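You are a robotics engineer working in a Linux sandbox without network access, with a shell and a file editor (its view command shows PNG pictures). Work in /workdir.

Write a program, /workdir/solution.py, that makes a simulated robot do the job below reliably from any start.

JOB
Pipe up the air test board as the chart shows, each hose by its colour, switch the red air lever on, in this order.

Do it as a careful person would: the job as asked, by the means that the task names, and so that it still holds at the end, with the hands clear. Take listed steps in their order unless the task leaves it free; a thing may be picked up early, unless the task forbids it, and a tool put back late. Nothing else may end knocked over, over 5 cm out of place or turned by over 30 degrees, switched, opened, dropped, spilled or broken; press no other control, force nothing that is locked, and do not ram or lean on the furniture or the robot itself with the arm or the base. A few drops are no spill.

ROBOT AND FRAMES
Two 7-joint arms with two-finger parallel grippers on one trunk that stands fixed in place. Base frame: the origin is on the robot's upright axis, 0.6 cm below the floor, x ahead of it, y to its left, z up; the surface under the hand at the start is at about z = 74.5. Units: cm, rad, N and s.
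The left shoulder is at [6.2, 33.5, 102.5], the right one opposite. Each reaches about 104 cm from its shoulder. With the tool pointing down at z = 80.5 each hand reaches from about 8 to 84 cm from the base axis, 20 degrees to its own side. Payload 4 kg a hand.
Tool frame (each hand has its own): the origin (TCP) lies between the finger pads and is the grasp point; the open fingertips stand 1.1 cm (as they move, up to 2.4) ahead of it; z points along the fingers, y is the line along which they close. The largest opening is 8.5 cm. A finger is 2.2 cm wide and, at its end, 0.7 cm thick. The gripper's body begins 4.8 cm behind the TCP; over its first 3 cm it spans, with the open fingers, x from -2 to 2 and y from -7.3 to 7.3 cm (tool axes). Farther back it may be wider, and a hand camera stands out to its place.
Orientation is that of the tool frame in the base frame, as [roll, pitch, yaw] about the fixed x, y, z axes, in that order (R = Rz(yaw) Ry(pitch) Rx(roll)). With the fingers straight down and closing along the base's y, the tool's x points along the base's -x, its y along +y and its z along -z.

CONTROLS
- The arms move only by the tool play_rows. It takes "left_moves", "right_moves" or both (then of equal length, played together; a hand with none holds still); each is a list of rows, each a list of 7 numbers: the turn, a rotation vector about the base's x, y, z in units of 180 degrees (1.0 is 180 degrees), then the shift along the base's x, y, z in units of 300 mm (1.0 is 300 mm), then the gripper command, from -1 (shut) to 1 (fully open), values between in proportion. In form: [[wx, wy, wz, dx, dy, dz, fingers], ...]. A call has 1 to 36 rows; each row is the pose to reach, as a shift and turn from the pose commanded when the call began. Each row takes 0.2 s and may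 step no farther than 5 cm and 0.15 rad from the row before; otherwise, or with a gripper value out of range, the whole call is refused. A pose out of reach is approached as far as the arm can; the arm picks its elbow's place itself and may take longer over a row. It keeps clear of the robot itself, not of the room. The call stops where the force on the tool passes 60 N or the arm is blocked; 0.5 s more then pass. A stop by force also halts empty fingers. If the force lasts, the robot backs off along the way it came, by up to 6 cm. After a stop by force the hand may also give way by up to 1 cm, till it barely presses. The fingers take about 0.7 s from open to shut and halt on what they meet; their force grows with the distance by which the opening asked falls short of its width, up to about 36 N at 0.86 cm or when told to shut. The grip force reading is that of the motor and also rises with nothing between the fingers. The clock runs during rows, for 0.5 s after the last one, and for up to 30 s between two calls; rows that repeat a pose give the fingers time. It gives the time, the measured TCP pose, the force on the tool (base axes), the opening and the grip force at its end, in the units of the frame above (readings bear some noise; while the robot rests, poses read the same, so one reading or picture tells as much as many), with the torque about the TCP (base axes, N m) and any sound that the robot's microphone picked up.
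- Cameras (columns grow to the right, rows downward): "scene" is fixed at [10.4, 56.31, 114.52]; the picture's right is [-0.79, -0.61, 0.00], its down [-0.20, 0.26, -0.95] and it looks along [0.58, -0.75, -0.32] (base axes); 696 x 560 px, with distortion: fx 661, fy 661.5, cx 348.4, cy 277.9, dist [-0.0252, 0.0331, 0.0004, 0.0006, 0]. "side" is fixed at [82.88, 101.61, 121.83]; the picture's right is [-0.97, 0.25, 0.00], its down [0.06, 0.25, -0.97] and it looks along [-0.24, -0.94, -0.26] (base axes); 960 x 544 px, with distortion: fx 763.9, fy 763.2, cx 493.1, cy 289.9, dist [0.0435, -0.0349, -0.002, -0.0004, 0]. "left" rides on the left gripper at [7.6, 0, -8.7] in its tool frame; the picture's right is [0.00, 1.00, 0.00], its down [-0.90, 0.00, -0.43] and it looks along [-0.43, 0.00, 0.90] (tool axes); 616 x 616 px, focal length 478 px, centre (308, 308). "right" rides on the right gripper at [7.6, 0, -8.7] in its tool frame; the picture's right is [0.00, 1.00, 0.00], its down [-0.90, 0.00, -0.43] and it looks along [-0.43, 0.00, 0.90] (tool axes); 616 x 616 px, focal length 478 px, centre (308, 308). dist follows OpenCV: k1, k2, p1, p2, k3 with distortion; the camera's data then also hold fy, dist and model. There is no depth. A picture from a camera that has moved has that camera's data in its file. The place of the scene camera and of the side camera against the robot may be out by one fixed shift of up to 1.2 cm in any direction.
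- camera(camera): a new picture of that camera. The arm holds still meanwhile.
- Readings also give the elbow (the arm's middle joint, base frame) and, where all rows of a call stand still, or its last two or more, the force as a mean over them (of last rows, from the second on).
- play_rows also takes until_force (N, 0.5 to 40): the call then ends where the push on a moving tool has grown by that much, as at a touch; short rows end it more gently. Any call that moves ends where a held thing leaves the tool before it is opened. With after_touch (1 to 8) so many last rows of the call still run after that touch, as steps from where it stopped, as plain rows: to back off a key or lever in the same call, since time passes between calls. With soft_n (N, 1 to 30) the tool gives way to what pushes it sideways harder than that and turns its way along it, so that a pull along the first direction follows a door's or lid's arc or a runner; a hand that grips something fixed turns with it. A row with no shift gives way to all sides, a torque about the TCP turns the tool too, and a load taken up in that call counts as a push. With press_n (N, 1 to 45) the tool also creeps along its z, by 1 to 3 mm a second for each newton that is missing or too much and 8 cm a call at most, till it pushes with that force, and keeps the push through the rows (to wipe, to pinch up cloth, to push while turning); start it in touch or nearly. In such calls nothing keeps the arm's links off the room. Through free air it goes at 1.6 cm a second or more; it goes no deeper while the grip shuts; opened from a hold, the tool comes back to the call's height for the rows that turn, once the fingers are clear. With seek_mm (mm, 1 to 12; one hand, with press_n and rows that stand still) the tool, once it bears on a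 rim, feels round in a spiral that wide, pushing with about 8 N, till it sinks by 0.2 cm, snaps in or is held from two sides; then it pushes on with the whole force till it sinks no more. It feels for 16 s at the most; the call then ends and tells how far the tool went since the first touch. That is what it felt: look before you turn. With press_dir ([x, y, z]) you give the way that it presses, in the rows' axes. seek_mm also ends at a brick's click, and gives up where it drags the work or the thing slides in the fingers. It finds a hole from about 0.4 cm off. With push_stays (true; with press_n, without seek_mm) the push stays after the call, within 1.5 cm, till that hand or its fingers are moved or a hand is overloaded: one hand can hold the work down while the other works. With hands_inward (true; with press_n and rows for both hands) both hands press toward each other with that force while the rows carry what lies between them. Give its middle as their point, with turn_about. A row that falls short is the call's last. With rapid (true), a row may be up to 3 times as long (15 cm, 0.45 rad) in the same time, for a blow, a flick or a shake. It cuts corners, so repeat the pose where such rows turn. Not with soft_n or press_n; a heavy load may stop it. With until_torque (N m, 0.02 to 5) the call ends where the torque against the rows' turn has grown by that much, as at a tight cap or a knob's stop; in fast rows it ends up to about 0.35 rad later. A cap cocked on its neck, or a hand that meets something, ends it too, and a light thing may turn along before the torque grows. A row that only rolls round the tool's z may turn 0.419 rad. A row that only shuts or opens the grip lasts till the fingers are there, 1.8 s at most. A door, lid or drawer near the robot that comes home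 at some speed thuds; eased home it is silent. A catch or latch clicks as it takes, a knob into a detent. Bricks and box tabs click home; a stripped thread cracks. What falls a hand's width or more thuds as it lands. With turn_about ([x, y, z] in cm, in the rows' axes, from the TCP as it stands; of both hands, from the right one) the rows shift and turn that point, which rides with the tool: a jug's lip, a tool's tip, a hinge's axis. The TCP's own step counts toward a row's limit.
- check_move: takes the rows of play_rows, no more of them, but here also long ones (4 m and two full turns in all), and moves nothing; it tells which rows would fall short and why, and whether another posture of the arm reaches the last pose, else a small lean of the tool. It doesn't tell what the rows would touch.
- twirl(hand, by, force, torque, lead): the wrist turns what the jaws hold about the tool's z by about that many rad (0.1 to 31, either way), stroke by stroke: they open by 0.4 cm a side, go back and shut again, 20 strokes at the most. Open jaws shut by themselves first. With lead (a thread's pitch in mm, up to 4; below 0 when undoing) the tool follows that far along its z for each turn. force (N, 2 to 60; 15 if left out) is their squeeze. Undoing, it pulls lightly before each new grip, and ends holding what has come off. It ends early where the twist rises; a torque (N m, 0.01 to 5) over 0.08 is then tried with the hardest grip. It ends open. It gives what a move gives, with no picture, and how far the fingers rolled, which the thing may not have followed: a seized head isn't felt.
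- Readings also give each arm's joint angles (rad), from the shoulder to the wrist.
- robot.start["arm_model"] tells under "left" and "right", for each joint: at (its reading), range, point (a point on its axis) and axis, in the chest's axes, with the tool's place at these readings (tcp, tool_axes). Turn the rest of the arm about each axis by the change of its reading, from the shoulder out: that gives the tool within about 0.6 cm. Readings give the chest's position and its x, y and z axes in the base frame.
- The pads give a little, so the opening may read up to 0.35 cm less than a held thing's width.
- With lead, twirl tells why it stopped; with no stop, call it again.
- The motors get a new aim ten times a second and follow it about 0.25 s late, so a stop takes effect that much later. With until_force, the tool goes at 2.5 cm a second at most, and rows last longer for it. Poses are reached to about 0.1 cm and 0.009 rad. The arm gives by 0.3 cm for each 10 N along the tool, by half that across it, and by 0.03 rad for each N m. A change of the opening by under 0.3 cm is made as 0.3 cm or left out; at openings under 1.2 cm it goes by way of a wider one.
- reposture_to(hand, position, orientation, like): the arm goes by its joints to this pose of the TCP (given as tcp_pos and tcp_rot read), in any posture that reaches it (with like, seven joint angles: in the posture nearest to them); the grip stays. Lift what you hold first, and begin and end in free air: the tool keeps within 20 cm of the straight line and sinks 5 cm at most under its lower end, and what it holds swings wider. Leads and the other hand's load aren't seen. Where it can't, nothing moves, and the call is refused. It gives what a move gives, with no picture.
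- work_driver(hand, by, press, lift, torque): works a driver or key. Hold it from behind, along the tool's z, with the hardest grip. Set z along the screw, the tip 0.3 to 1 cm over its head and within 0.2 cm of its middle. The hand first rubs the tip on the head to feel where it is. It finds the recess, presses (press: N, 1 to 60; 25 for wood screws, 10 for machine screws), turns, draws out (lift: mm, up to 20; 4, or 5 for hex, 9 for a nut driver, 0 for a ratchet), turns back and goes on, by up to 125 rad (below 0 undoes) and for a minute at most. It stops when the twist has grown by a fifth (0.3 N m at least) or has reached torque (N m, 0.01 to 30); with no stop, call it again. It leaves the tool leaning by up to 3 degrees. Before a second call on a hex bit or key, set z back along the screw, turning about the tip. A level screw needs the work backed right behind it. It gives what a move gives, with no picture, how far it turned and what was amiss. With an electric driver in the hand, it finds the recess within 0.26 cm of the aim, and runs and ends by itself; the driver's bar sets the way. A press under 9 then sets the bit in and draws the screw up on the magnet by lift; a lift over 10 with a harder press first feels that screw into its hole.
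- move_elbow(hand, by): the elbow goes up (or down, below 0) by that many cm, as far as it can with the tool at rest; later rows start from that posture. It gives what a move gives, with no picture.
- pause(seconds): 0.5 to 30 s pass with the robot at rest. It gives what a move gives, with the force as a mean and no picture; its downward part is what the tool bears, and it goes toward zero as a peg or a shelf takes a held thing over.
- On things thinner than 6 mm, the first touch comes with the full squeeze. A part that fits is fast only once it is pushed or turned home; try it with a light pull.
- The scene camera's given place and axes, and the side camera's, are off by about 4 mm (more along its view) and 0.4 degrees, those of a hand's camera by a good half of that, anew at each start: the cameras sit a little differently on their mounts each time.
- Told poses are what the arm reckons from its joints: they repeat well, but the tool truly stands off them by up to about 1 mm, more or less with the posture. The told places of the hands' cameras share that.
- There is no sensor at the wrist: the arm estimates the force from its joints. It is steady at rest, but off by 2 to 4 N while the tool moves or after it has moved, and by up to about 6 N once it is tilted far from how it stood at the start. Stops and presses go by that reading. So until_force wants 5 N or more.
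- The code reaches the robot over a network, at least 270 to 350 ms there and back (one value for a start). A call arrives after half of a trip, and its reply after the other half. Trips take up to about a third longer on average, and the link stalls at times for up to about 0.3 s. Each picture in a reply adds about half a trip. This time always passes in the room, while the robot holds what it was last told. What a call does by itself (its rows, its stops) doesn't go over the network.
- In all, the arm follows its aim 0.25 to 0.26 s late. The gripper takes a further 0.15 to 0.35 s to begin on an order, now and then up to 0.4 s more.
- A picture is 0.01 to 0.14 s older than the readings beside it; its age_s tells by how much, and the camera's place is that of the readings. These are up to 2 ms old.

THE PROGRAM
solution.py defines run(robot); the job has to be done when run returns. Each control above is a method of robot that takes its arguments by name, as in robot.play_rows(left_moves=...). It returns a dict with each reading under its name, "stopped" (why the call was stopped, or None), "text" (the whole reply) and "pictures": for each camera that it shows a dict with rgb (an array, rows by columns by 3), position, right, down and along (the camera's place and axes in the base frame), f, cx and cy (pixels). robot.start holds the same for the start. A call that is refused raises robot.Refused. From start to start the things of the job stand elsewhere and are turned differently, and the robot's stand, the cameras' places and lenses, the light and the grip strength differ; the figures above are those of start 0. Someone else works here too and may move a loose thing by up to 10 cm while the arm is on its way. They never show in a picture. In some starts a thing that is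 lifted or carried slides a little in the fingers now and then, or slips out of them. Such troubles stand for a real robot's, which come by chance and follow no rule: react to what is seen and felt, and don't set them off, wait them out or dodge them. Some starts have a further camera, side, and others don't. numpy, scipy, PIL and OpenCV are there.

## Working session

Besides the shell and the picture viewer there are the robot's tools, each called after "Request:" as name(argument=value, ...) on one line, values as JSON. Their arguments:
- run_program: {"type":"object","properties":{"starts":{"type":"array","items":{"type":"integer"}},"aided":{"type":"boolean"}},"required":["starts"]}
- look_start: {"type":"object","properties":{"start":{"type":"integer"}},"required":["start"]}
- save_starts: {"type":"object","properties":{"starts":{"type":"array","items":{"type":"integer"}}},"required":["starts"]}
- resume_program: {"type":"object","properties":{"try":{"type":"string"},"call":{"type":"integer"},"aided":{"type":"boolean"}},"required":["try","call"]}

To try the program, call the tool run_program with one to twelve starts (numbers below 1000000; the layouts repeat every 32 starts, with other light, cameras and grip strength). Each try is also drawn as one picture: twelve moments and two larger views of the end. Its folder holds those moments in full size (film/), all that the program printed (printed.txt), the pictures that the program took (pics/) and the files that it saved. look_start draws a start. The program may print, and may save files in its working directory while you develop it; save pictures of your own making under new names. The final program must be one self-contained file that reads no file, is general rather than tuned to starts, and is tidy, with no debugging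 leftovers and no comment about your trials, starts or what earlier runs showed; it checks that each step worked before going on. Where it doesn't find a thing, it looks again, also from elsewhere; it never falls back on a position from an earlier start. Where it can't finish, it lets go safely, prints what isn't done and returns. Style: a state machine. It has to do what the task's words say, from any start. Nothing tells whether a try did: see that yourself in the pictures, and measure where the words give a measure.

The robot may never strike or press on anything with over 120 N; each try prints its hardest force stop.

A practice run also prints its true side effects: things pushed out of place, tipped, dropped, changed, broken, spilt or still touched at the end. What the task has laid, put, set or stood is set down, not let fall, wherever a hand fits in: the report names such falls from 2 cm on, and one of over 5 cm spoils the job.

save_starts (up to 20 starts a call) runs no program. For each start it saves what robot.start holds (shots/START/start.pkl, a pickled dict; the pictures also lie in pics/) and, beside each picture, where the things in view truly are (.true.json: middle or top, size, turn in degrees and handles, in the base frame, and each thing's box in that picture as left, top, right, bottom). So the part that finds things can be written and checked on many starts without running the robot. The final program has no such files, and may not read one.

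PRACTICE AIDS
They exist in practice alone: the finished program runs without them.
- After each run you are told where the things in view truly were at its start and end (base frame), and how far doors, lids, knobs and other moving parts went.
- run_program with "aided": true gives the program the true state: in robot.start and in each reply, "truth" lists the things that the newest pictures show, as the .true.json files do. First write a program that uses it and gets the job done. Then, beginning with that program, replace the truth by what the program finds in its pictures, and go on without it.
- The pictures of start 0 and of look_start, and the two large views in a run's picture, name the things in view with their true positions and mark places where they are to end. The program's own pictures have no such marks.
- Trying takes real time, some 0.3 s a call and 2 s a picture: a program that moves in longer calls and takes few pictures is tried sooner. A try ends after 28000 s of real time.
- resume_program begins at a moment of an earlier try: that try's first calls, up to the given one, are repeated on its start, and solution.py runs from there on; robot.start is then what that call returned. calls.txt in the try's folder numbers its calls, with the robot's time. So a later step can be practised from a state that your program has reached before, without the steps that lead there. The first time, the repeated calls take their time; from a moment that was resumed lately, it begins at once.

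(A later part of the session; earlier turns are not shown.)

View /workdir/v/a.png

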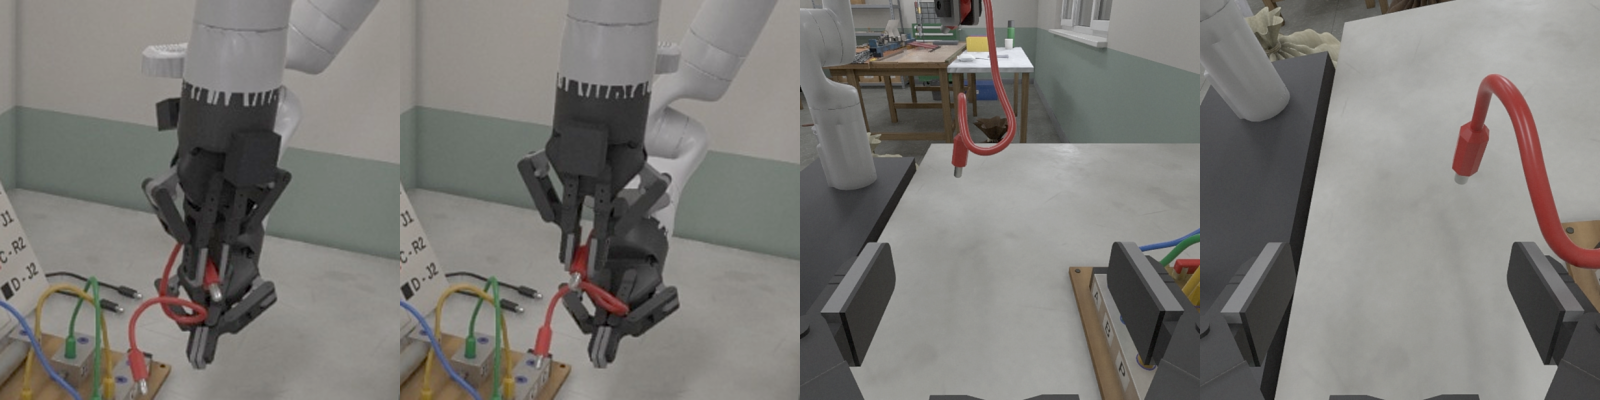

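```bash
cd /workdir && wc -l src/*.py && cat src/a_head.py src/b_view.py src/c_board.py
```

```text
  107 src/a_head.py
  143 src/b_view.py
  145 src/c_board.py
  168 src/d_plug.py
  177 src/e_arms.py
   89 src/f_grips.py
  455 src/g_job.py
 1284 total
"""Pipe up the air test board as its chart shows, then switch the air lever on.

For each hose one hand lifts a plug off the table, the other hand takes the
plug that then hangs free, and the first hand takes its plug anew, so that both
are held upright. The left hand plugs into the nearer port, the right hand into
the farther one. Units are cm, N and degrees; joint angles are in rad.
"""
from collections import namedtuple
from contextlib import suppress
from itertools import permutations, product

import cv2
import numpy as np
from scipy import ndimage
from scipy.optimize import least_squares, linear_sum_assignment
from scipy.spatial.transform import Rotation

HANDS = ("left", "right")
OTHER = {"left": "right", "right": "left"}
OUTWARD = {"left": 1, "right": -1}
COLOURS = ("yellow", "blue", "green", "red", "black")
UP = np.array([0.0, 0.0, 1.0])
ROUGH_TABLE_Z = 74.5

# The board's frame: origin in the mouth of port P, x toward the chart, y left.
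PORTS = {"A": (0, 8.8), "B": (0, 4.4), "P": (0, 0), "C": (0, -4.4), "D": (0, -8.8),
         "AIR": (8, 6.8), "J1": (8, -6.8), "J2": (8, -11.2), "R1": (16, 4.5), "R2": (16, -9.5)}
PORT_HEIGHT = 4.6
RING_RADII = (0.53, 0.85)
PLATE = ((-3.4, 19.4), (-16, 16), (-PORT_HEIGHT, -3.4))
BLOCKS = (((-1.8, 1.8), (-12.3, 12.3), (-3.4, 0)), ((6, 10.1), (-13, -3.4), (-3.4, 0)),
          ((6, 10), (5.1, 14.2), (-3.4, 0)), ((14, 18), (-11.2, 10.1), (-3.4, 0)),
          ((7, 13.6), (9.8, 11.2), (0, 2.3)))
LEVER_PIVOT = (8, 10.5, 0)
CHART_FOOT, CHART_SLOPE = (26, 0, -PORT_HEIGHT), 60

# A plug, measured from its middle toward its steel tip.
TIP, SHOULDER, HEEL, NECK = 2.2, 0.8, -1.75, -2.2
PLUG_RADIUS, NECK_RADIUS, HOSE_RADIUS = 0.72, 0.48, 0.31


class Setback(Exception):
    """A step did not have the result that it should have."""


# ---------------------------------------------------------------- geometry

Plug = namedtuple("Plug", "middle axis")


class Pose(namedtuple("Pose", "p R")):
    """A frame: its origin, and its axes as the columns of a matrix."""

    def to_base(self, points):
        return np.asarray(points, float) @ self.R.T + self.p

    def to_local(self, points):
        return (np.asarray(points, float) - self.p) @ self.R

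    def shifted(self, by):
        return Pose(self.p + by, self.R)


def unit(vector):
    return np.asarray(vector, float) / np.linalg.norm(vector)


def square_to(vector, axis):
    """The direction of the part of `vector` that is square to `axis`."""
    return unit(vector - (vector @ axis) * axis)


def turn(axis, degrees):
    return Rotation.from_rotvec(np.radians(degrees) * np.asarray(axis, float)).as_matrix()


def level(heading):
    """The level direction that lies `heading` degrees left of straight ahead."""
    return turn(UP, heading)[:, 0]


def heading_of(vector):
    return np.degrees(np.arctan2(vector[1], vector[0]))


def wrapped(degrees):
    return (degrees + 180) % 360 - 180


def angle_between(a, b):
    return np.degrees(np.arccos(np.clip(a @ b, -1, 1)))


def rotation_between(start, end):
    return Rotation.from_matrix(end @ start.T).as_rotvec()


def tool_axes(heading, tilt):
    """Fingers raised by `tilt` from straight down toward `heading`, camera on top."""
    return turn(UP, heading) @ turn([0, -1, 0], tilt) @ np.diag([1.0, -1.0, -1.0])


def grid(*ranges):
    """All points that combine the given coordinates, one point a row."""
    return np.stack(np.meshgrid(*ranges, indexing="ij"), -1).reshape(-1, len(ranges)).astype(float)


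# ---------------------------------------------------------------- pictures

CAMERA_PLACE = np.array([7.6, 0.0, -8.7])
CAMERA_SIGHT = np.array([-0.433, 0.0, 0.901])
LOOK_DOWN = 25.7  # the tool's tilt at which its camera looks straight down


def viewpoint(target, distance, heading, tilt):
    """The tool pose from which the hand's camera has `target` in mid picture."""
    axes = tool_axes(heading, tilt)
    return Pose(np.asarray(target, float) - axes @ (CAMERA_PLACE + distance * CAMERA_SIGHT), axes)


def fingertip_reach(opening):
    """How far the fingertips stand ahead of the TCP; they swing on an arc."""
    return np.sqrt(5.7 ** 2 - (opening / 2 - 0.6) ** 2) - 3.3


def gripper_parts(opening):
    """Corner points, in the tool frame, of convex parts that enclose a gripper."""
    gap, end = opening / 2, fingertip_reach(opening)
    parts = [grid((-2, 2), (-4, 4), (-4.8, -6.5))]
    for side in (-1, 1):
        parts.append(np.vstack([grid((-1.2, 1.2), (side * gap, side * (gap + 0.9)), (end,)),
                                grid((-1.2, 1.2), (side * gap, side * (gap + 1.5)), (end - 1.2, end - 3.8))]))
        parts.append(np.vstack([grid((-2, 2), (side * gap, side * (gap + 3.1)), (end - 3.7,)),
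                                grid((-2, 2), (side * 0.5, side * 7.3), (-6.0,))]))
    return parts


def ramp(value, start, end):
    return np.clip((value - start) / (end - start), 0, 1)


def sample(image, pixels, outside=0.0):
    """Values of a one-channel image at (column, row) places."""
    return ndimage.map_coordinates(image, [pixels[..., 1], pixels[..., 0]], order=1, cval=outside)


def peaks(image, least, apart):
    """Row and column of the local maxima above `least`, the highest first."""
    places = np.argwhere((image >= ndimage.maximum_filter(image, apart)) & (image > least))
    kept = []
    for place in places[np.argsort(-image[tuple(places.T)])][:400]:
        if not kept or np.abs(np.array(kept) - place).max(axis=1).min() > apart / 2:
            kept.append(place)
    return kept


class View:
    """A hand camera's picture, with its geometry and its colours."""

    def __init__(self, picture, hand, grippers, mount, cast=None):
        self.hand = hand
        self.rgb = picture["rgb"].astype(np.float32) + 4
        self.focal = picture["f"]
        self.centre = np.array([picture["cx"], picture["cy"]]) - 0.5
        self.told = Pose(np.array(picture["position"]),
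                         np.array([picture["right"], picture["down"], picture["along"]]).T)
        self.remount(mount)
        self.clear = 1 - self.cover([pose.to_base(part) for pose, opening in grippers
                                     for part in gripper_parts(opening)], 4)
        smooth = cv2.GaussianBlur(self.rgb, (0, 0), 1.0)
        tint = np.log(smooth[..., ::2] / smooth[..., 1:2])
        self.cast = self.colour_cast(tint) if cast is None else cast
        self.red, self.blue = np.moveaxis(tint - self.cast, -1, 0)
        grey = (np.hypot(self.red, self.blue) < 0.12) & (self.clear > 0)
        self.light = smooth[..., 1] / np.percentile(smooth[..., 1][grey] if grey.any() else smooth, 60)

    def colour_cast(self, tint):
        """The tint that grey things have in this picture."""
        tints, cast = tint[self.clear > 0][::7], np.zeros(2, np.float32)
        for spread in (0.3, 0.12):
            near = np.linalg.norm(tints - cast, axis=1) < spread
            cast = np.median(tints[near], axis=0) if near.any() else cast
        return cast

    def remount(self, mount):
        """Correct the told camera pose by a shift and a turn in its own axes."""
        self.eye = Pose(self.told.to_base(mount[:3]), self.told.R @ Rotation.from_rotvec(mount[3:]).as_matrix())

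    def carry_along(self, then, now):
        """Make the view fit a thing that has since been moved from one pose to another."""
        self.eye = Pose(now.to_base(then.to_local(self.eye.p)), now.R @ then.R.T @ self.eye.R)

    def depth(self, points):
        return np.maximum((points - self.eye.p) @ self.eye.R[:, 2], 0.5)

    def project(self, points):
        return self.eye.to_local(points)[..., :2] * self.focal / self.depth(points)[..., None] + self.centre

    def at(self, image, points, outside=0.0):
        """Values of one of this view's images where the given points show."""
        return sample(image, self.project(points), outside)

    def cover(self, solids, margin):
        """The mask of what convex solids, given by their corners, hide."""
        mask = np.zeros(self.rgb.shape[:2], np.uint8)
        for corners in solids:
            if self.depth(corners).max() > 1:
                cv2.fillConvexPoly(mask, cv2.convexHull(self.project(corners).astype(np.int32)), 1)
        return cv2.dilate(mask, np.ones((2 * margin + 1,) * 2, np.uint8)).astype(np.float32)

    def colour(self, name):
        """From 0 to 1, how much each pixel looks like a hose of that colour."""
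        red, blue = self.red, self.blue
        if name == "blue":
            like = ramp(blue - red, 0.25, 0.65) * ramp(blue, 0.05, 0.2)
        elif name == "green":
            like = ramp(-red - blue, 0.3, 0.8) * ramp(-red, 0.1, 0.25) * ramp(-blue, 0.03, 0.15)
        elif name == "red":
            like = ramp(red, 0.3, 0.6) * ramp(red + blue, 0.1, 0.3)
        elif name == "yellow":
            like = ramp(-blue - red, 0.2, 0.45) * ramp(red, -0.02, 0.08)
        else:
            like = ramp(-self.light, -0.62, -0.46) * ramp(-np.hypot(red, blue), -0.36, -0.22)
        return (like * self.clear).astype(np.float32)


class Sheet:
    """A rectangle in the x-y plane of a frame, onto which pictures are laid out."""

    def __init__(self, frame, x_range, y_range, step):
        xs, ys = np.arange(*x_range, step), np.arange(*y_range, step)
        self.step = step
        self.points = frame.to_base(grid(xs, ys, (0,))).reshape(len(xs), len(ys), 3)

    def annulus(self, inner, outer):
        """A filter that averages between two radii."""
        span = np.arange(-int(outer / self.step) - 1, int(outer / self.step) + 2)
        radius = np.hypot(*np.meshgrid(span, span)) * self.step
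        weight = ramp(np.minimum(radius - inner, outer - radius), -self.step / 2, self.step / 2)
        return (weight / weight.sum()).astype(np.float32)

    def mean_between(self, image, inner, outer):
        return cv2.filter2D(image, -1, self.annulus(inner, outer))


def level_sheet(middle, half_width, step):
    span = (-half_width, half_width + step / 2)
    return Sheet(Pose(np.asarray(middle, float), np.eye(3)), span, span, step)


# ---------------------------------------------------------------- the board

BOARD_LAYOUT = np.array([complex(x, y) for x, y in PORTS.values()])
CHART_LAYOUT = np.array([complex(1.04 * x, 0.875 * y) for x, y in PORTS.values()])
DISC_RADIUS = 1.35  # of a port as the chart draws it


def port_place(board, name):
    return board.to_base([*PORTS[name], 0])


def ring_response(view, sheet):
    """How much each place of a level sheet looks like the middle of a port's blue ring."""
    blue = view.at(np.clip(np.minimum(view.blue, view.blue - view.red), 0, 0.6) * view.clear, sheet.points)
    inner, outer = RING_RADII
    return sheet.mean_between(blue, inner, outer) - sheet.mean_between(blue, outer + 0.05, outer + 0.35)


def match_ports(places, layout, slack):
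    """Lay the ports' layout over (x, y) places; gives its shift, and its turn and scale, as complex numbers."""
    seen = np.array([complex(*place[:2]) for place in places])
    best, match = 6.5, None
    for a, b in permutations(seen, 2):
        for c, d in ((layout[0], layout[4]), (layout[8], layout[9]), (layout[5], layout[7])):
            gain = (b - a) / (d - c)
            if abs(abs(gain) - 1) < slack:
                misses = np.abs((a + gain * (layout - c))[:, None] - seen).min(axis=1)
                score = ramp(-misses, -12 * slack, -3 * slack).sum()
                if score > best:
                    best, match = score, (a - gain * c, gain)
    return match


def spot_board(view, around):
    """The board's rough frame from the pattern of its rings, or None."""
    sheet = level_sheet(around, 32, 0.12)
    rings = peaks(ring_response(view, sheet), 0.06, 19)[:24]
    match = match_ports([sheet.points[tuple(ring)] for ring in rings], BOARD_LAYOUT, 0.08)
    if match is None:
        return None
    origin, gain = match
    sight = np.array([origin.real, origin.imag, around[2]]) - view.eye.p
    return Pose(view.eye.p + sight / abs(gain), turn(UP, np.degrees(np.angle(gain))))


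def find_ring(view, near, reach):
    """The middle of a ring that shows whole within `reach` of a place, or None."""
    sheet = level_sheet(near, reach + 1.3, 0.05)
    response = ring_response(view, sheet)
    response[np.linalg.norm(sheet.points - near, axis=-1) > reach] = 0
    if response.max() < 0.08:
        return None
    weight = np.maximum(response - 0.85 * response.max(), 0)
    middle = np.tensordot(weight, sheet.points, 2) / weight.sum(dtype=float)
    circle = np.array([level(heading) for heading in range(0, 360, 15)])
    blue = view.at(view.blue, middle + np.mean(RING_RADII) * circle)
    whole = blue.min() > 0.35 * np.median(blue) and view.at(view.clear, middle + 1.2 * circle).min() > 0.5
    return middle if whole else None


def survey_board(views, board):
    """Fit the board's frame and both cameras' mounts to the rings seen in `views`."""
    def unpack(x):
        return Pose(board.p + x[:3], turn(UP, x[3]) @ board.R), {"left": x[4:10], "right": x[10:16]}

    def errors(x):
        frame, mounts = unpack(x)
        misses = []
        for view, (places, pixels) in zip(views, sightings):
            view.remount(mounts[view.hand])
            misses.append((view.project(frame.to_base(places)) - pixels).ravel())
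        return np.concatenate(misses + [x[4:] / np.tile([0.2, 0.2, 0.3, 0.004, 0.004, 0.004], 2)])

    x = np.zeros(16)
    for reach in (1.8, 0.5):
        sightings = []
        for view in views:
            rings = {name: find_ring(view, port_place(unpack(x)[0], name), reach) for name in PORTS}
            names = [name for name in PORTS if rings[name] is not None]
            if len(names) < 3:
                raise Setback("too few of the board's ports show")
            sightings.append(([[*PORTS[name], 0] for name in names],
                              view.project(np.array([rings[name] for name in names]))))
        x = least_squares(errors, x, loss="soft_l1", x_scale="jac").x
        misfit = np.median(np.abs(errors(x)))
    if misfit > 1.5:
        raise Setback("the views of the board disagree")
    return unpack(x)


def chart_frame(board):
    """The chart's frame: x up its face, y to the left."""
    return Pose(board.to_base(CHART_FOOT), board.R @ turn([0, -1, 0], CHART_SLOPE))


def fixtures(board):
    """Corner points of the blocks on the board and of the place where the chart stands."""
    return [board.to_base(grid(*block)) for block in BLOCKS] + [
        chart_frame(board).to_base(grid((0, 30), (-38, 38), (0,)))]


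def find_discs(view, sheet):
    """The places, in cm on a sheet, of light discs that are ringed by something darker."""
    light = view.at(np.log(np.maximum(view.light, 0.3)), sheet.points)
    paper = cv2.morphologyEx(light, cv2.MORPH_CLOSE, np.ones((6, 6), np.uint8))
    ring = sheet.annulus(DISC_RADIUS, DISC_RADIUS + 0.35)
    ring[len(ring) // 2:] = ring[:, len(ring) // 2:] = 0
    lightest_quarter = np.max([cv2.filter2D(light, -1, np.rot90(ring, k) / ring.sum()) for k in range(4)], axis=0)
    response = sheet.mean_between(paper, 0, DISC_RADIUS - 0.2) - lightest_quarter
    return np.array(peaks(response, 0.08, 21)[:30]) * sheet.step


def read_chart(view, board):
    """The two ports that each colour's line joins in the chart's plan of the board, or None."""
    sheet = Sheet(chart_frame(board), (-2, 26), (-32, 40), 0.1)
    discs = find_discs(view, sheet)
    match = match_ports(discs, CHART_LAYOUT, 0.15)
    if match is None:
        return None
    origin, gain = match
    inks = [view.at(view.colour(colour), sheet.points) for colour in COLOURS]
    spokes = np.array([[level(heading)[:2] * abs(gain) * (DISC_RADIUS + beyond) for beyond in (0.15, 0.3, 0.45)]
                       for heading in range(0, 360, 5)])
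    lines = []
    for place in origin + gain * CHART_LAYOUT:
        misses = np.abs(discs @ [1, 1j] - place)
        if misses.min() > 1.5:
            return None
        around = (discs[np.argmin(misses)] + spokes)[..., ::-1] / sheet.step
        lines.append(np.repeat([sample(ink, around).mean(axis=1).max() for ink in inks], 2))
    ports, ends = linear_sum_assignment(lines, maximize=True)
    if np.array(lines)[ports, ends].min() < 0.3:
        return None
    return {colour: [name for name, end in zip(PORTS, ends) if COLOURS[end // 2] == colour] for colour in COLOURS}


def lever_angle(view, board):
    """How far the red lever is turned from off (0) toward on (90), or None where it does not show."""
    angles = np.arange(-20, 111)
    top = grid(np.arange(1.0, 5.0, 0.25), np.arange(-0.6, 0.61, 0.2), (1.7,))
    red = view.colour("red")
    fits = np.array([view.at(red, board.to_base(LEVER_PIVOT + top @ turn(UP, angle).T)).mean() for angle in angles])
    return np.average(angles, weights=np.maximum(fits - 0.7 * fits.max(), 0)) if fits.max() > 0.6 else None
```

```bash
cd /workdir && cat src/d_plug.py
```

```text
# ---------------------------------------------------------------- plugs

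SWAY = (0.5, 0.5, 0.1)  # how far a hanging plug moves between pictures


def plug_frame(plug, toward):
    """A frame in the plug's middle, with z along its axis and x on the side of `toward`."""
    x = square_to(toward, plug.axis)
    return Pose(plug.middle, np.column_stack([x, np.cross(plug.axis, x), plug.axis]))


def plug_outline(view, frame):
    """Points on the outline of a plug's body, in its frame, and the outline's normals in the picture."""
    circle = np.array([level(heading) for heading in range(0, 360, 15)])
    body = np.vstack([radius * circle + along * UP for along, radius in
                      ((SHOULDER, PLUG_RADIUS), (HEEL, PLUG_RADIUS), (NECK, NECK_RADIUS))])
    pixels = view.project(frame.to_base(body))
    hull = cv2.convexHull(pixels.astype(np.float32), returnPoints=False).ravel()
    points, normals = [], []
    for a, b in zip(hull, np.roll(hull, -1)):
        normal = unit((pixels[b] - pixels[a])[::-1] * [1, -1])
        normal *= np.sign(normal @ (pixels[a] - pixels.mean(axis=0)))
        count = max(1, round(np.linalg.norm(body[b] - body[a]) / 0.18))
        points += [body[a] + (body[b] - body[a]) * (i + 0.5) / count for i in range(count)]
        normals += [normal] * count
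    return np.array(points), np.array(normals)


def find_edges(view, like, pixels, normals, reach):
    """Where the colour `like` ends along each normal, and whether it clearly does."""
    steps = np.arange(-reach - 4, reach + 4.01, 0.5)
    lines = pixels[:, None] + steps[:, None] * normals[:, None]
    fall = ndimage.correlate1d(sample(like, lines), np.r_[np.ones(8), 0, -np.ones(8)] / 8, mode="nearest")
    rough = np.argmax(fall * (1 - 0.4 * (steps / (reach + 4)) ** 2), axis=1)
    slope = sum(ndimage.gaussian_filter1d(sample(view.rgb[..., k], lines), 1.6, order=1) ** 2 for k in range(3))
    slope = (slope * (np.abs(steps - steps[rough, None]) <= 2.5)) ** 2 + 1e-9
    edges = pixels + (slope @ steps / slope.sum(axis=1))[:, None] * normals
    clear = sample(view.clear, edges + 3 * normals) > 0.9
    return edges, clear & (fall[np.arange(len(rough)), rough] > 0.45)


def fit_plug(views, colour, guess, slack=(3.0, 3.0, 3.0), lean=40.0):
    """Fit a plug's outline to pictures; also gives the share of the outline that is borne out.

    `slack` (along the base's axes) and `lean` tell how far off the guess may be.
    """
    def placed(x):
        return Pose(start.p + x[:3], start.R @ Rotation.from_rotvec([x[3], x[4], 0]).as_matrix())

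    def misses(x):
        return [np.sum((view.project(placed(x).to_base(points)) - edges) * normals, axis=1)
                for view, (points, normals, edges) in zip(views, matches)]

    def errors(x):
        return np.r_[np.arcsinh(np.concatenate(misses(x))), 2 * x[:3] / slack, 2 * x[3:] / np.radians(lean)]

    start = plug_frame(guess, views[0].eye.p - guess.middle)
    likes = [view.colour(colour) for view in views]
    x = np.zeros(5)
    for reach in (0.6, 0.4, 0.25, 0.15, 0.12):
        matches, counts = [], []
        for view, like in zip(views, likes):
            points, normals = plug_outline(view, placed(x))
            edges, found = find_edges(view, like, view.project(placed(x).to_base(points)), normals,
                                      reach * view.focal / view.depth(guess.middle))
            matches.append((points[found], normals[found], edges[found]))
            counts.append(len(points))
        x = least_squares(errors, x, max_nfev=15).x
    shares = [np.sum(np.abs(miss) < 0.8 + 0.07 * view.focal / view.depth(guess.middle)) / count
              for view, miss, count in zip(views, misses(x), counts)]
    return Plug(placed(x).p, placed(x).R[:, 2]), min(shares)


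def thickness(like):
    """For each pixel of a colour, its distance from that colour's border; highlights are filled in."""
    mask = cv2.morphologyEx((like > 0.5).astype(np.uint8), cv2.MORPH_CLOSE, np.ones((3, 3), np.uint8))
    return cv2.distanceTransform(mask, cv2.DIST_L2, 5)


def find_free_plug(views, colour, expected, reach, lean, held):
    """The plug that several views show within `reach` and `lean` of an expected one, or None.

    Anything close to the place `held`, where the other hand has the hose, is passed over.
    """
    def girth(points):
        radii = [view.at(image, points) * view.depth(points) / view.focal for view, image in zip(views, images)]
        return np.where(np.median(radii, axis=0) < 1.05, np.min(radii, axis=0), 0)

    images = [thickness(view.colour(colour)) for view in views]
    span = np.arange(-reach, reach, 0.3)
    places = (expected.middle + grid(span, span, span)).reshape(3 * (len(span),) + (3,))
    frame = plug_frame(expected, views[0].eye.p - expected.middle)
    swings = grid(np.arange(-lean, lean + 1, 10), np.arange(-lean, lean + 1, 10), (0,))
    axes = Rotation.from_rotvec(np.radians(swings[np.linalg.norm(swings, axis=1) <= lean])).apply(UP) @ frame.R.T
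    best, found = 0.45, None
    for peak in peaks(girth(places) * (np.linalg.norm(places - held, axis=-1) > 5.5), 0.38, 9)[:5]:
        middles = places[tuple(peak)] + np.arange(-0.4, 1.5, 0.3)[:, None, None] * axes
        score = (sum(girth(middles + along * axes) for along in (-1.5, -1.0, -0.5, 0.0, 0.4))
                 + 2 * np.minimum(girth(middles - 3.0 * axes), 0.2) - 2 * girth(middles + 1.8 * axes))
        shift, swing = np.unravel_index(np.argmax(score), score.shape)
        plug, _ = fit_plug(views, colour, Plug(middles[shift, swing], axes[swing]))
        share = min(fit_plug([view], colour, plug, slack=SWAY, lean=3)[1] for view in views)
        if share > best and angle_between(plug.axis, expected.axis) < lean:
            best, found = share, plug
    return found


def match_shape(view, like, around, radii, parts, shifts):
    """Lay a level shape, made of weighted parts, over the places where a colour is about so thick.

    Gives the score, the place and the direction of each match.
    """
    sheet = level_sheet(around, 0.8 * view.depth(around), 0.1)
    radius = cv2.GaussianBlur(thickness(view.at(like, sheet.points)), (0, 0), 0.5) * sheet.step
    turns = Rotation.from_euler("z", np.arange(0, 360, 8), degrees=True).as_matrix()
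    shifts = grid(shifts, (0,), (0,))
    for peak in [peak for peak in peaks(radius, radii[0], 15) if radius[tuple(peak)] < radii[1]][:25]:
        place = sheet.points[tuple(peak)]
        score = sum(weight * view.at(like, place + np.einsum("tij,spj->tspi", turns, shifts[:, None] + part)).mean(-1)
                    for part, weight in parts)
        way, shift = np.unravel_index(np.argmax(score), score.shape)
        yield score[way, shift], Plug(place + turns[way] @ shifts[shift], turns[way][:, 0])


def find_lying_plugs(view, colour, around, hidden=0):
    """The plugs of a colour that lie at the height of `around`, each after the merit of its match (2 at best)."""
    body = grid(np.arange(-1.6, 0.61, 0.2), (-0.5, -0.25, 0, 0.25, 0.5), (0,))
    hose = grid((-2.5, -2.8, -3.1), (-0.1, 0.1), (0,))
    flanks = np.vstack([grid(np.arange(-1.6, 0.7, 0.3), (-1.0, 1.0), (0,)), grid((-2.5, -2.9), (-0.7, 0.7), (0,))])
    ahead = grid((1.15, 1.5, 2.0, 2.6), (-0.55, 0, 0.55), (0,))
    parts = ((body, 0.7), (hose, 0.3), (flanks, -0.5), (ahead, -0.5))
    like = view.colour(colour) * (1 - hidden)
    for score, guess in match_shape(view, like, around, (0.48, 1.6), parts, np.arange(-0.3, 1.4, 0.2)):
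        if score > 0.6:
            plug, share = fit_plug([view], colour, guess, slack=(1, 1, 0.05), lean=8)
            if share + score > 1.5:
                yield share + score, Plug(plug.middle, square_to(plug.axis, UP))


def find_hose_stretches(view, colour, around, hidden=0):
    """Straight stretches of a lying hose, each after the merit of its match (1 at best)."""
    along = np.arange(-2, 2.1, 0.25)
    parts = ((grid(along, (-0.1, 0.1), (0,)), 1), (grid(along, (-0.7, 0.7), (0,)), -2))
    matches = match_shape(view, view.colour(colour) * (1 - hidden), around, (0.22, 0.5), parts, (0,))
    return [(score, stretch) for score, stretch in matches if score > 0.7]


def clutter_beside(view, things, plug):
    """From 0 to 1, how much of a mask lies where the fingers would come down beside a lying plug."""
    places = grid((-0.3,), (-2.3, -1.9, -1.5, -1.1, 1.1, 1.5, 1.9, 2.3), np.arange(-1.8, 0.9, 0.3))
    return view.at(things, plug_frame(plug, UP).to_base(places)).mean()


def hose_side(view, colour, plug):
    """1 if a lying hose, followed away from this plug, comes back on the left; -1 if on the right."""
    like, frame = view.colour(colour), plug_frame(plug, UP)
    left, right = (view.at(like, frame.to_base(grid((0,), side * np.arange(1.2, 9, 0.2), np.arange(-5, 3, 0.2)))).sum()
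                   for side in (1, -1))
    return 1 if left > right else -1


def seat_gaps(views, colour, port):
    """How far a plug stands proud of its port, by each view that shows it there."""
    seated = Plug(port + SHOULDER * UP, -UP)
    fits = [fit_plug([view], colour, seated, slack=(0.1, 0.1, 1), lean=2) for view in views]
    return [plug.middle[2] - seated.middle[2] for plug, share in fits if share > 0.5]
```

```bash
cd /workdir && cat src/e_arms.py src/f_grips.py
```

```text
# ---------------------------------------------------------------- the arms

class Chain:
    """One arm's kinematics, used to choose its postures."""

    def __init__(self, start, hand):
        model = start["arm_model"][hand]
        chest = Pose(np.array(start["chest position"]), np.array(start["chest axes"]).T)
        self.zero = np.array(model["at"])
        self.low, self.high = np.array(model["range"]).T
        self.points = chest.to_base(model["point"])
        self.axes = np.array([unit(chest.R @ axis) for axis in model["axis"]])
        self.tool = Pose(chest.to_base(model["tcp"]), chest.R @ np.array(model["tool_axes"]).T)
        self.shoulder = self.points[1]
        self.hand_length = np.linalg.norm(self.tool.p - self.points[5])
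        self.length = sum(np.linalg.norm(self.points[i + 2] - self.points[i]) for i in (1, 3))

    def bearing(self, point):
        return heading_of(point - self.shoulder)

    def spare_reach(self, pose):
        """How much farther from the shoulder the wrist could be."""
        return self.length - np.linalg.norm(pose.to_base([0, 0, -self.hand_length]) - self.shoulder)

    def forward(self, joints):
        """The tool's pose and its Jacobian, with lengths in units of 30 cm."""
        turns = Rotation.from_rotvec(self.axes * (joints - self.zero)[:, None]).as_matrix()
        link, points, axes = Pose(np.zeros(3), np.eye(3)), [], []
        for point, axis, spin in zip(self.points, self.axes, turns):
            points.append(link.to_base(point))
            axes.append(link.R @ axis)
            link = Pose(points[-1] - link.R @ spin @ point, link.R @ spin)
        tool = Pose(link.to_base(self.tool.p), link.R @ self.tool.R)
        return tool, np.vstack([np.cross(axes, tool.p - np.array(points)).T / 30, np.array(axes).T])

    def posture(self, pose, wrist):
        """Joint angles for a pose, elbow up and wrist bent to the side `wrist` (1 or -1), or None."""
        if self.spare_reach(pose) < 2.5:
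            return None
        rest = np.array([0, 0.6, 0, 1.6, 0, 0.9 * wrist, 0])
        pull = np.array([0.02, 0.05, 0.5, 0.05, 0.06, 0.03, 0.04])
        low, high = self.low + 0.1, self.high - 0.1
        (low if wrist > 0 else high)[5] = 0.0
        for forearm, roll in ((0, 0), (-1, 2), (1, -2), (1.5, 0), (-1.5, 0)):
            joints = rest + [0, 0, 0, 0, forearm, 0, roll]
            for step in range(45):
                tool, jacobian = self.forward(joints)
                error = np.r_[(pose.p - tool.p) / 30, rotation_between(tool.R, pose.R)]
                eased = jacobian * (0.02 + ramp(np.minimum(joints - low, high - joints), 0, 0.3))
                inverse = eased.T @ np.linalg.inv(eased @ jacobian.T + 1e-3 * np.eye(6))
                drift = pull * (rest - joints) * (step < 25)
                change = drift + inverse @ (error - jacobian @ drift)
                joints = np.clip(joints + change / max(1, np.abs(change).max() / 0.4), low, high)
            if np.linalg.norm(error) < 0.01:
                return joints
        return None


class Rig:
    """The robot's two arms, grippers and hand cameras."""

    def __init__(self, robot):
        self.robot = robot
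        self.reading = robot.start
        self.chains = {hand: Chain(robot.start, hand) for hand in HANDS}
        self.jaws = {hand: 1.0 for hand in HANDS}
        self.mounts = {hand: np.zeros(6) for hand in HANDS}
        self.casts = {}

    def pose(self, hand):
        return Pose(np.array(self.reading[hand + "_tcp_pos"]),
                    Rotation.from_euler("xyz", self.reading[hand + "_tcp_rot"]).as_matrix())

    def force(self, hand):
        return np.array(self.reading[hand + "_contact_force"])

    def opening(self, hand):
        return self.reading[hand + "_opening"]

    def joints(self, hand):
        return np.array(self.reading[hand + "_joint angles"])

    def look(self, hand):
        picture = self.robot.camera(camera=hand)["pictures"][hand]
        grippers = [(self.pose(each), self.opening(each)) for each in HANDS]
        view = View(picture, hand, grippers, self.mounts[hand], self.casts.get(hand))
        self.casts[hand] = view.cast
        return view

    def wait(self, seconds):
        self.reading = self.robot.pause(seconds=seconds)

    def row(self, hand, spin=(0, 0, 0), shift=(0, 0, 0)):
        return [*(np.asarray(spin) / np.pi).tolist(), *(np.asarray(shift) / 30).tolist(), self.jaws[hand]]

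    def play(self, rows, **options):
        """Play rows, given by hand; tells why they were stopped, if they were."""
        self.reading = self.robot.play_rows(**{hand + "_moves": rows[hand] for hand in rows}, **options)
        return self.reading["stopped"]

    def grip(self, hand, opening):
        """Set the opening; 0 grips hard."""
        command = float(np.clip(opening / 4.25 - 1, -1, 1))
        if command != self.jaws[hand] or abs(self.opening(hand) - opening) > 0.5:
            self.jaws[hand] = command
            self.play({hand: [self.row(hand)] * 3})

    def nudge(self, hand, shift, spin=np.zeros(3), step=0.4, **options):
        """Shift and turn the hand's aim, whether or not the hand can follow."""
        count = int(np.clip(np.ceil(max(np.linalg.norm(shift) / step, np.linalg.norm(spin) / 0.145)), 1, 36))
        parts = np.arange(1, count + 1) / count
        return self.play({hand: [self.row(hand, part * spin, part * shift) for part in parts]}, **options)

    def follow(self, ways, step=2.5, **options):
        """Lead hands through equally many poses each, on straight lines, and check that they arrive."""
        tracks = {hand: [self.pose(hand)] for hand in ways}
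        for goals in zip(*ways.values()):
            legs = [(track, track[-1], goal.p - track[-1].p, rotation_between(track[-1].R, goal.R))
                    for track, goal in zip(tracks.values(), goals)]
            count = int(1 + max(max(np.linalg.norm(shift) / step, np.linalg.norm(spin) / 0.11)
                                for _, _, shift, spin in legs))
            for track, start, shift, spin in legs:
                track += [Pose(start.p + part * shift, Rotation.from_rotvec(part * spin).as_matrix() @ start.R)
                          for part in np.arange(1, count + 1) / count]
        for first in range(0, max(map(len, tracks.values())) - 1, 36):
            stopped = self.play({hand: [self.row(hand, rotation_between(track[first].R, pose.R),
                                                 pose.p - track[first].p) for pose in track[first + 1:first + 37]]
                                 for hand, track in tracks.items()}, **options)
            if stopped:
                raise Setback(f"a move was stopped ({stopped})")
        for hand, way in ways.items():
            if not self.is_at(hand, way[-1]):
                raise Setback(f"the {hand} hand fell short of its aim")

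    def move(self, hand, *poses, **options):
        self.follow({hand: poses}, **options)

    def turn_to(self, hand, pose):
        """Move on a straight line, turning the way round that the wrist allows."""
        start, chain = self.pose(hand), self.chains[hand]
        first, last = (chain.bearing(each.p) + wrapped(heading_of(each.R[:, 1]) + 90 - chain.bearing(each.p))
                       for each in (start, pose))
        self.move(hand, Pose((start.p + pose.p) / 2, turn(UP, (last - first) / 2) @ start.R), pose)

    def is_at(self, hand, pose, within=0.7):
        now = self.pose(hand)
        return np.linalg.norm(pose.p - now.p) < within and np.linalg.norm(rotation_between(now.R, pose.R)) < 0.07

    def reaches(self, hand, pose, wrist=1):
        return self.chains[hand].posture(pose, wrist) is not None

    def swing(self, hand, *choices, wrist=1):
        """Go through free air, by the joints, to the first of some poses that the arm can take."""
        for pose in choices:
            joints = self.chains[hand].posture(pose, wrist)
            if joints is None:
                continue
            with suppress(self.robot.Refused):
                self.reading = self.robot.reposture_to(
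                    hand=hand, position=pose.p.tolist(), like=joints.tolist(),
                    orientation=Rotation.from_matrix(pose.R).as_euler("xyz").tolist())
            if self.is_at(hand, pose):
                return
        raise Setback(f"a pose is out of the {hand} hand's reach")

    def bend_wrist_down(self, hand):
        """Turn a hand about its TCP, through the stretched wrist, till the wrist is bent to the side 1."""
        chain = self.chains[hand]
        for _ in range(10):
            bend, outward = self.joints(hand)[5], self.pose(hand).p - chain.shoulder
            if bend > 0.3:
                return
            hinge = chain.forward(self.joints(hand))[1][3:, 5]
            room = max(chain.hand_length + 22 - np.linalg.norm(outward), 0)
            self.nudge(hand, room * unit(outward), max(0.14, -0.42 * bend) * hinge, step=2)


# ---------------------------------------------------------------- gripping plugs

UPRIGHT_TILT = 57  # of a tool that holds a plug upright; the hose then passes its camera
# Balls that enclose a hand with its camera and wrist: middle in the tool frame, and radius.
HAND_BALLS = np.array([(0, 0, 0.5, 2.5), (0, -4, -5, 3), (0, 4, -5, 3), (0, 0, -11, 5), (8, 0, -10, 3),
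                       (4, 0, -16, 5), (0, 0, -22, 5), (0, 0, -31, 6.5)])

# A held plug in the tool frame, and how far left of the tool's heading its hose bends.
Hold = namedtuple("Hold", "plug bend upright")


def top_grasp(plug, tilt):
    """The tool pose that takes a lying plug from above."""
    axes = tool_axes(heading_of(-plug.axis), tilt)
    depth = 1.9 + 0.012 * abs(tilt)
    return Pose(plug.middle - 0.5 * plug.axis - depth * axes[:, 2], axes)


def side_grasp(plug, heading, back=0.0):
    """The tool pose that takes a hanging or standing plug from the side, or stands `back` from that."""
    ahead = square_to(level(heading), plug.axis)
    axes = np.column_stack([ahead, np.cross(ahead, plug.axis), -plug.axis]) @ tool_axes(0, UPRIGHT_TILT)
    return Pose(plug.middle - 1.05 * plug.axis - 1.2 * axes[:, 2] - back * ahead, axes)


def in_tool(plug, pose):
    """A plug in the frame of a tool that has shut on it, which centres it between the pads."""
    return Plug(pose.to_local(plug.middle) * [1, 0, 1], unit(plug.axis @ pose.R * [1, 0, 1]))


def upright_pose(hold, middle, heading):
    """The tool pose that has a held plug at `middle`, tip down."""
    axes = tool_axes(heading, np.degrees(np.arctan2(-hold.plug.axis[0], hold.plug.axis[2])))
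    return Pose(middle - axes @ hold.plug.middle, axes)


def gap_between(one, other):
    """The room between two hands at these tool poses."""
    apart = np.linalg.norm(one.to_base(HAND_BALLS[:, :3])[:, None] - other.to_base(HAND_BALLS[:, :3]), axis=-1)
    return (apart - HAND_BALLS[:, 3:] - HAND_BALLS[:, 3]).min()


def lowest_point(pose):
    return (pose.to_base(HAND_BALLS[:, :3])[:, 2] - HAND_BALLS[:, 3]).min()


def grips_hose(rig, hand):
    """Whether the fingers are shut on any part of a hose."""
    return rig.jaws[hand] == -1 and rig.opening(hand) > 0.15


def grips_plug(rig, hand):
    return rig.jaws[hand] == -1 and 1.1 < rig.opening(hand) < 1.65


def rock(rig, hand, pivot):
    """Rock the hand to all sides about a point; tells why that was stopped, if it was."""
    spins = [0.05 * level(heading) for heading in range(0, 361, 45)] + [np.zeros(3)]
    return rig.play({hand: [rig.row(hand, spin) for spin in spins]}, turn_about=(pivot - rig.pose(hand).p).tolist())


def push_home(rig, hand, hold, port):
    """Push a held plug down into the port under it; tells whether it snapped home.

    The arm yields under the push, so its aim is led on to keep the plug straight and
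    free of side force, and is brought back afterwards. A plug that binds is rocked.
    """
    def snapped():
        return "snap" in str(rig.reading.get("heard"))

    start = aim = rig.pose(hand)
    rest, step = rig.force(hand), 1.0
    for _ in range(24):
        shift = 0.035 * (rig.force(hand) - rest) * [1, 1, 0] - step * UP
        spin = 0.7 * rotation_between(rig.pose(hand).R, start.R)
        stopped = rig.nudge(hand, shift, spin, step=0.2)
        depth = (port - rig.pose(hand).to_base(hold.plug.middle + TIP * hold.plug.axis))[2]
        push = (rig.force(hand) - rest)[2]
        if push > 24 and not (stopped or snapped()):
            stopped = rock(rig, hand, port)
        aim = rig.pose(hand) if stopped else Pose(aim.p + shift, Rotation.from_rotvec(spin).as_matrix() @ aim.R)
        if snapped() or stopped or push > (52 if depth > 0.35 else 18) or depth > 2.4:
            break
        step = 0.4
    home = snapped()
    rig.nudge(hand, rig.pose(hand).p - 0.1 * UP - aim.p, rotation_between(aim.R, rig.pose(hand).R))
    return home
```

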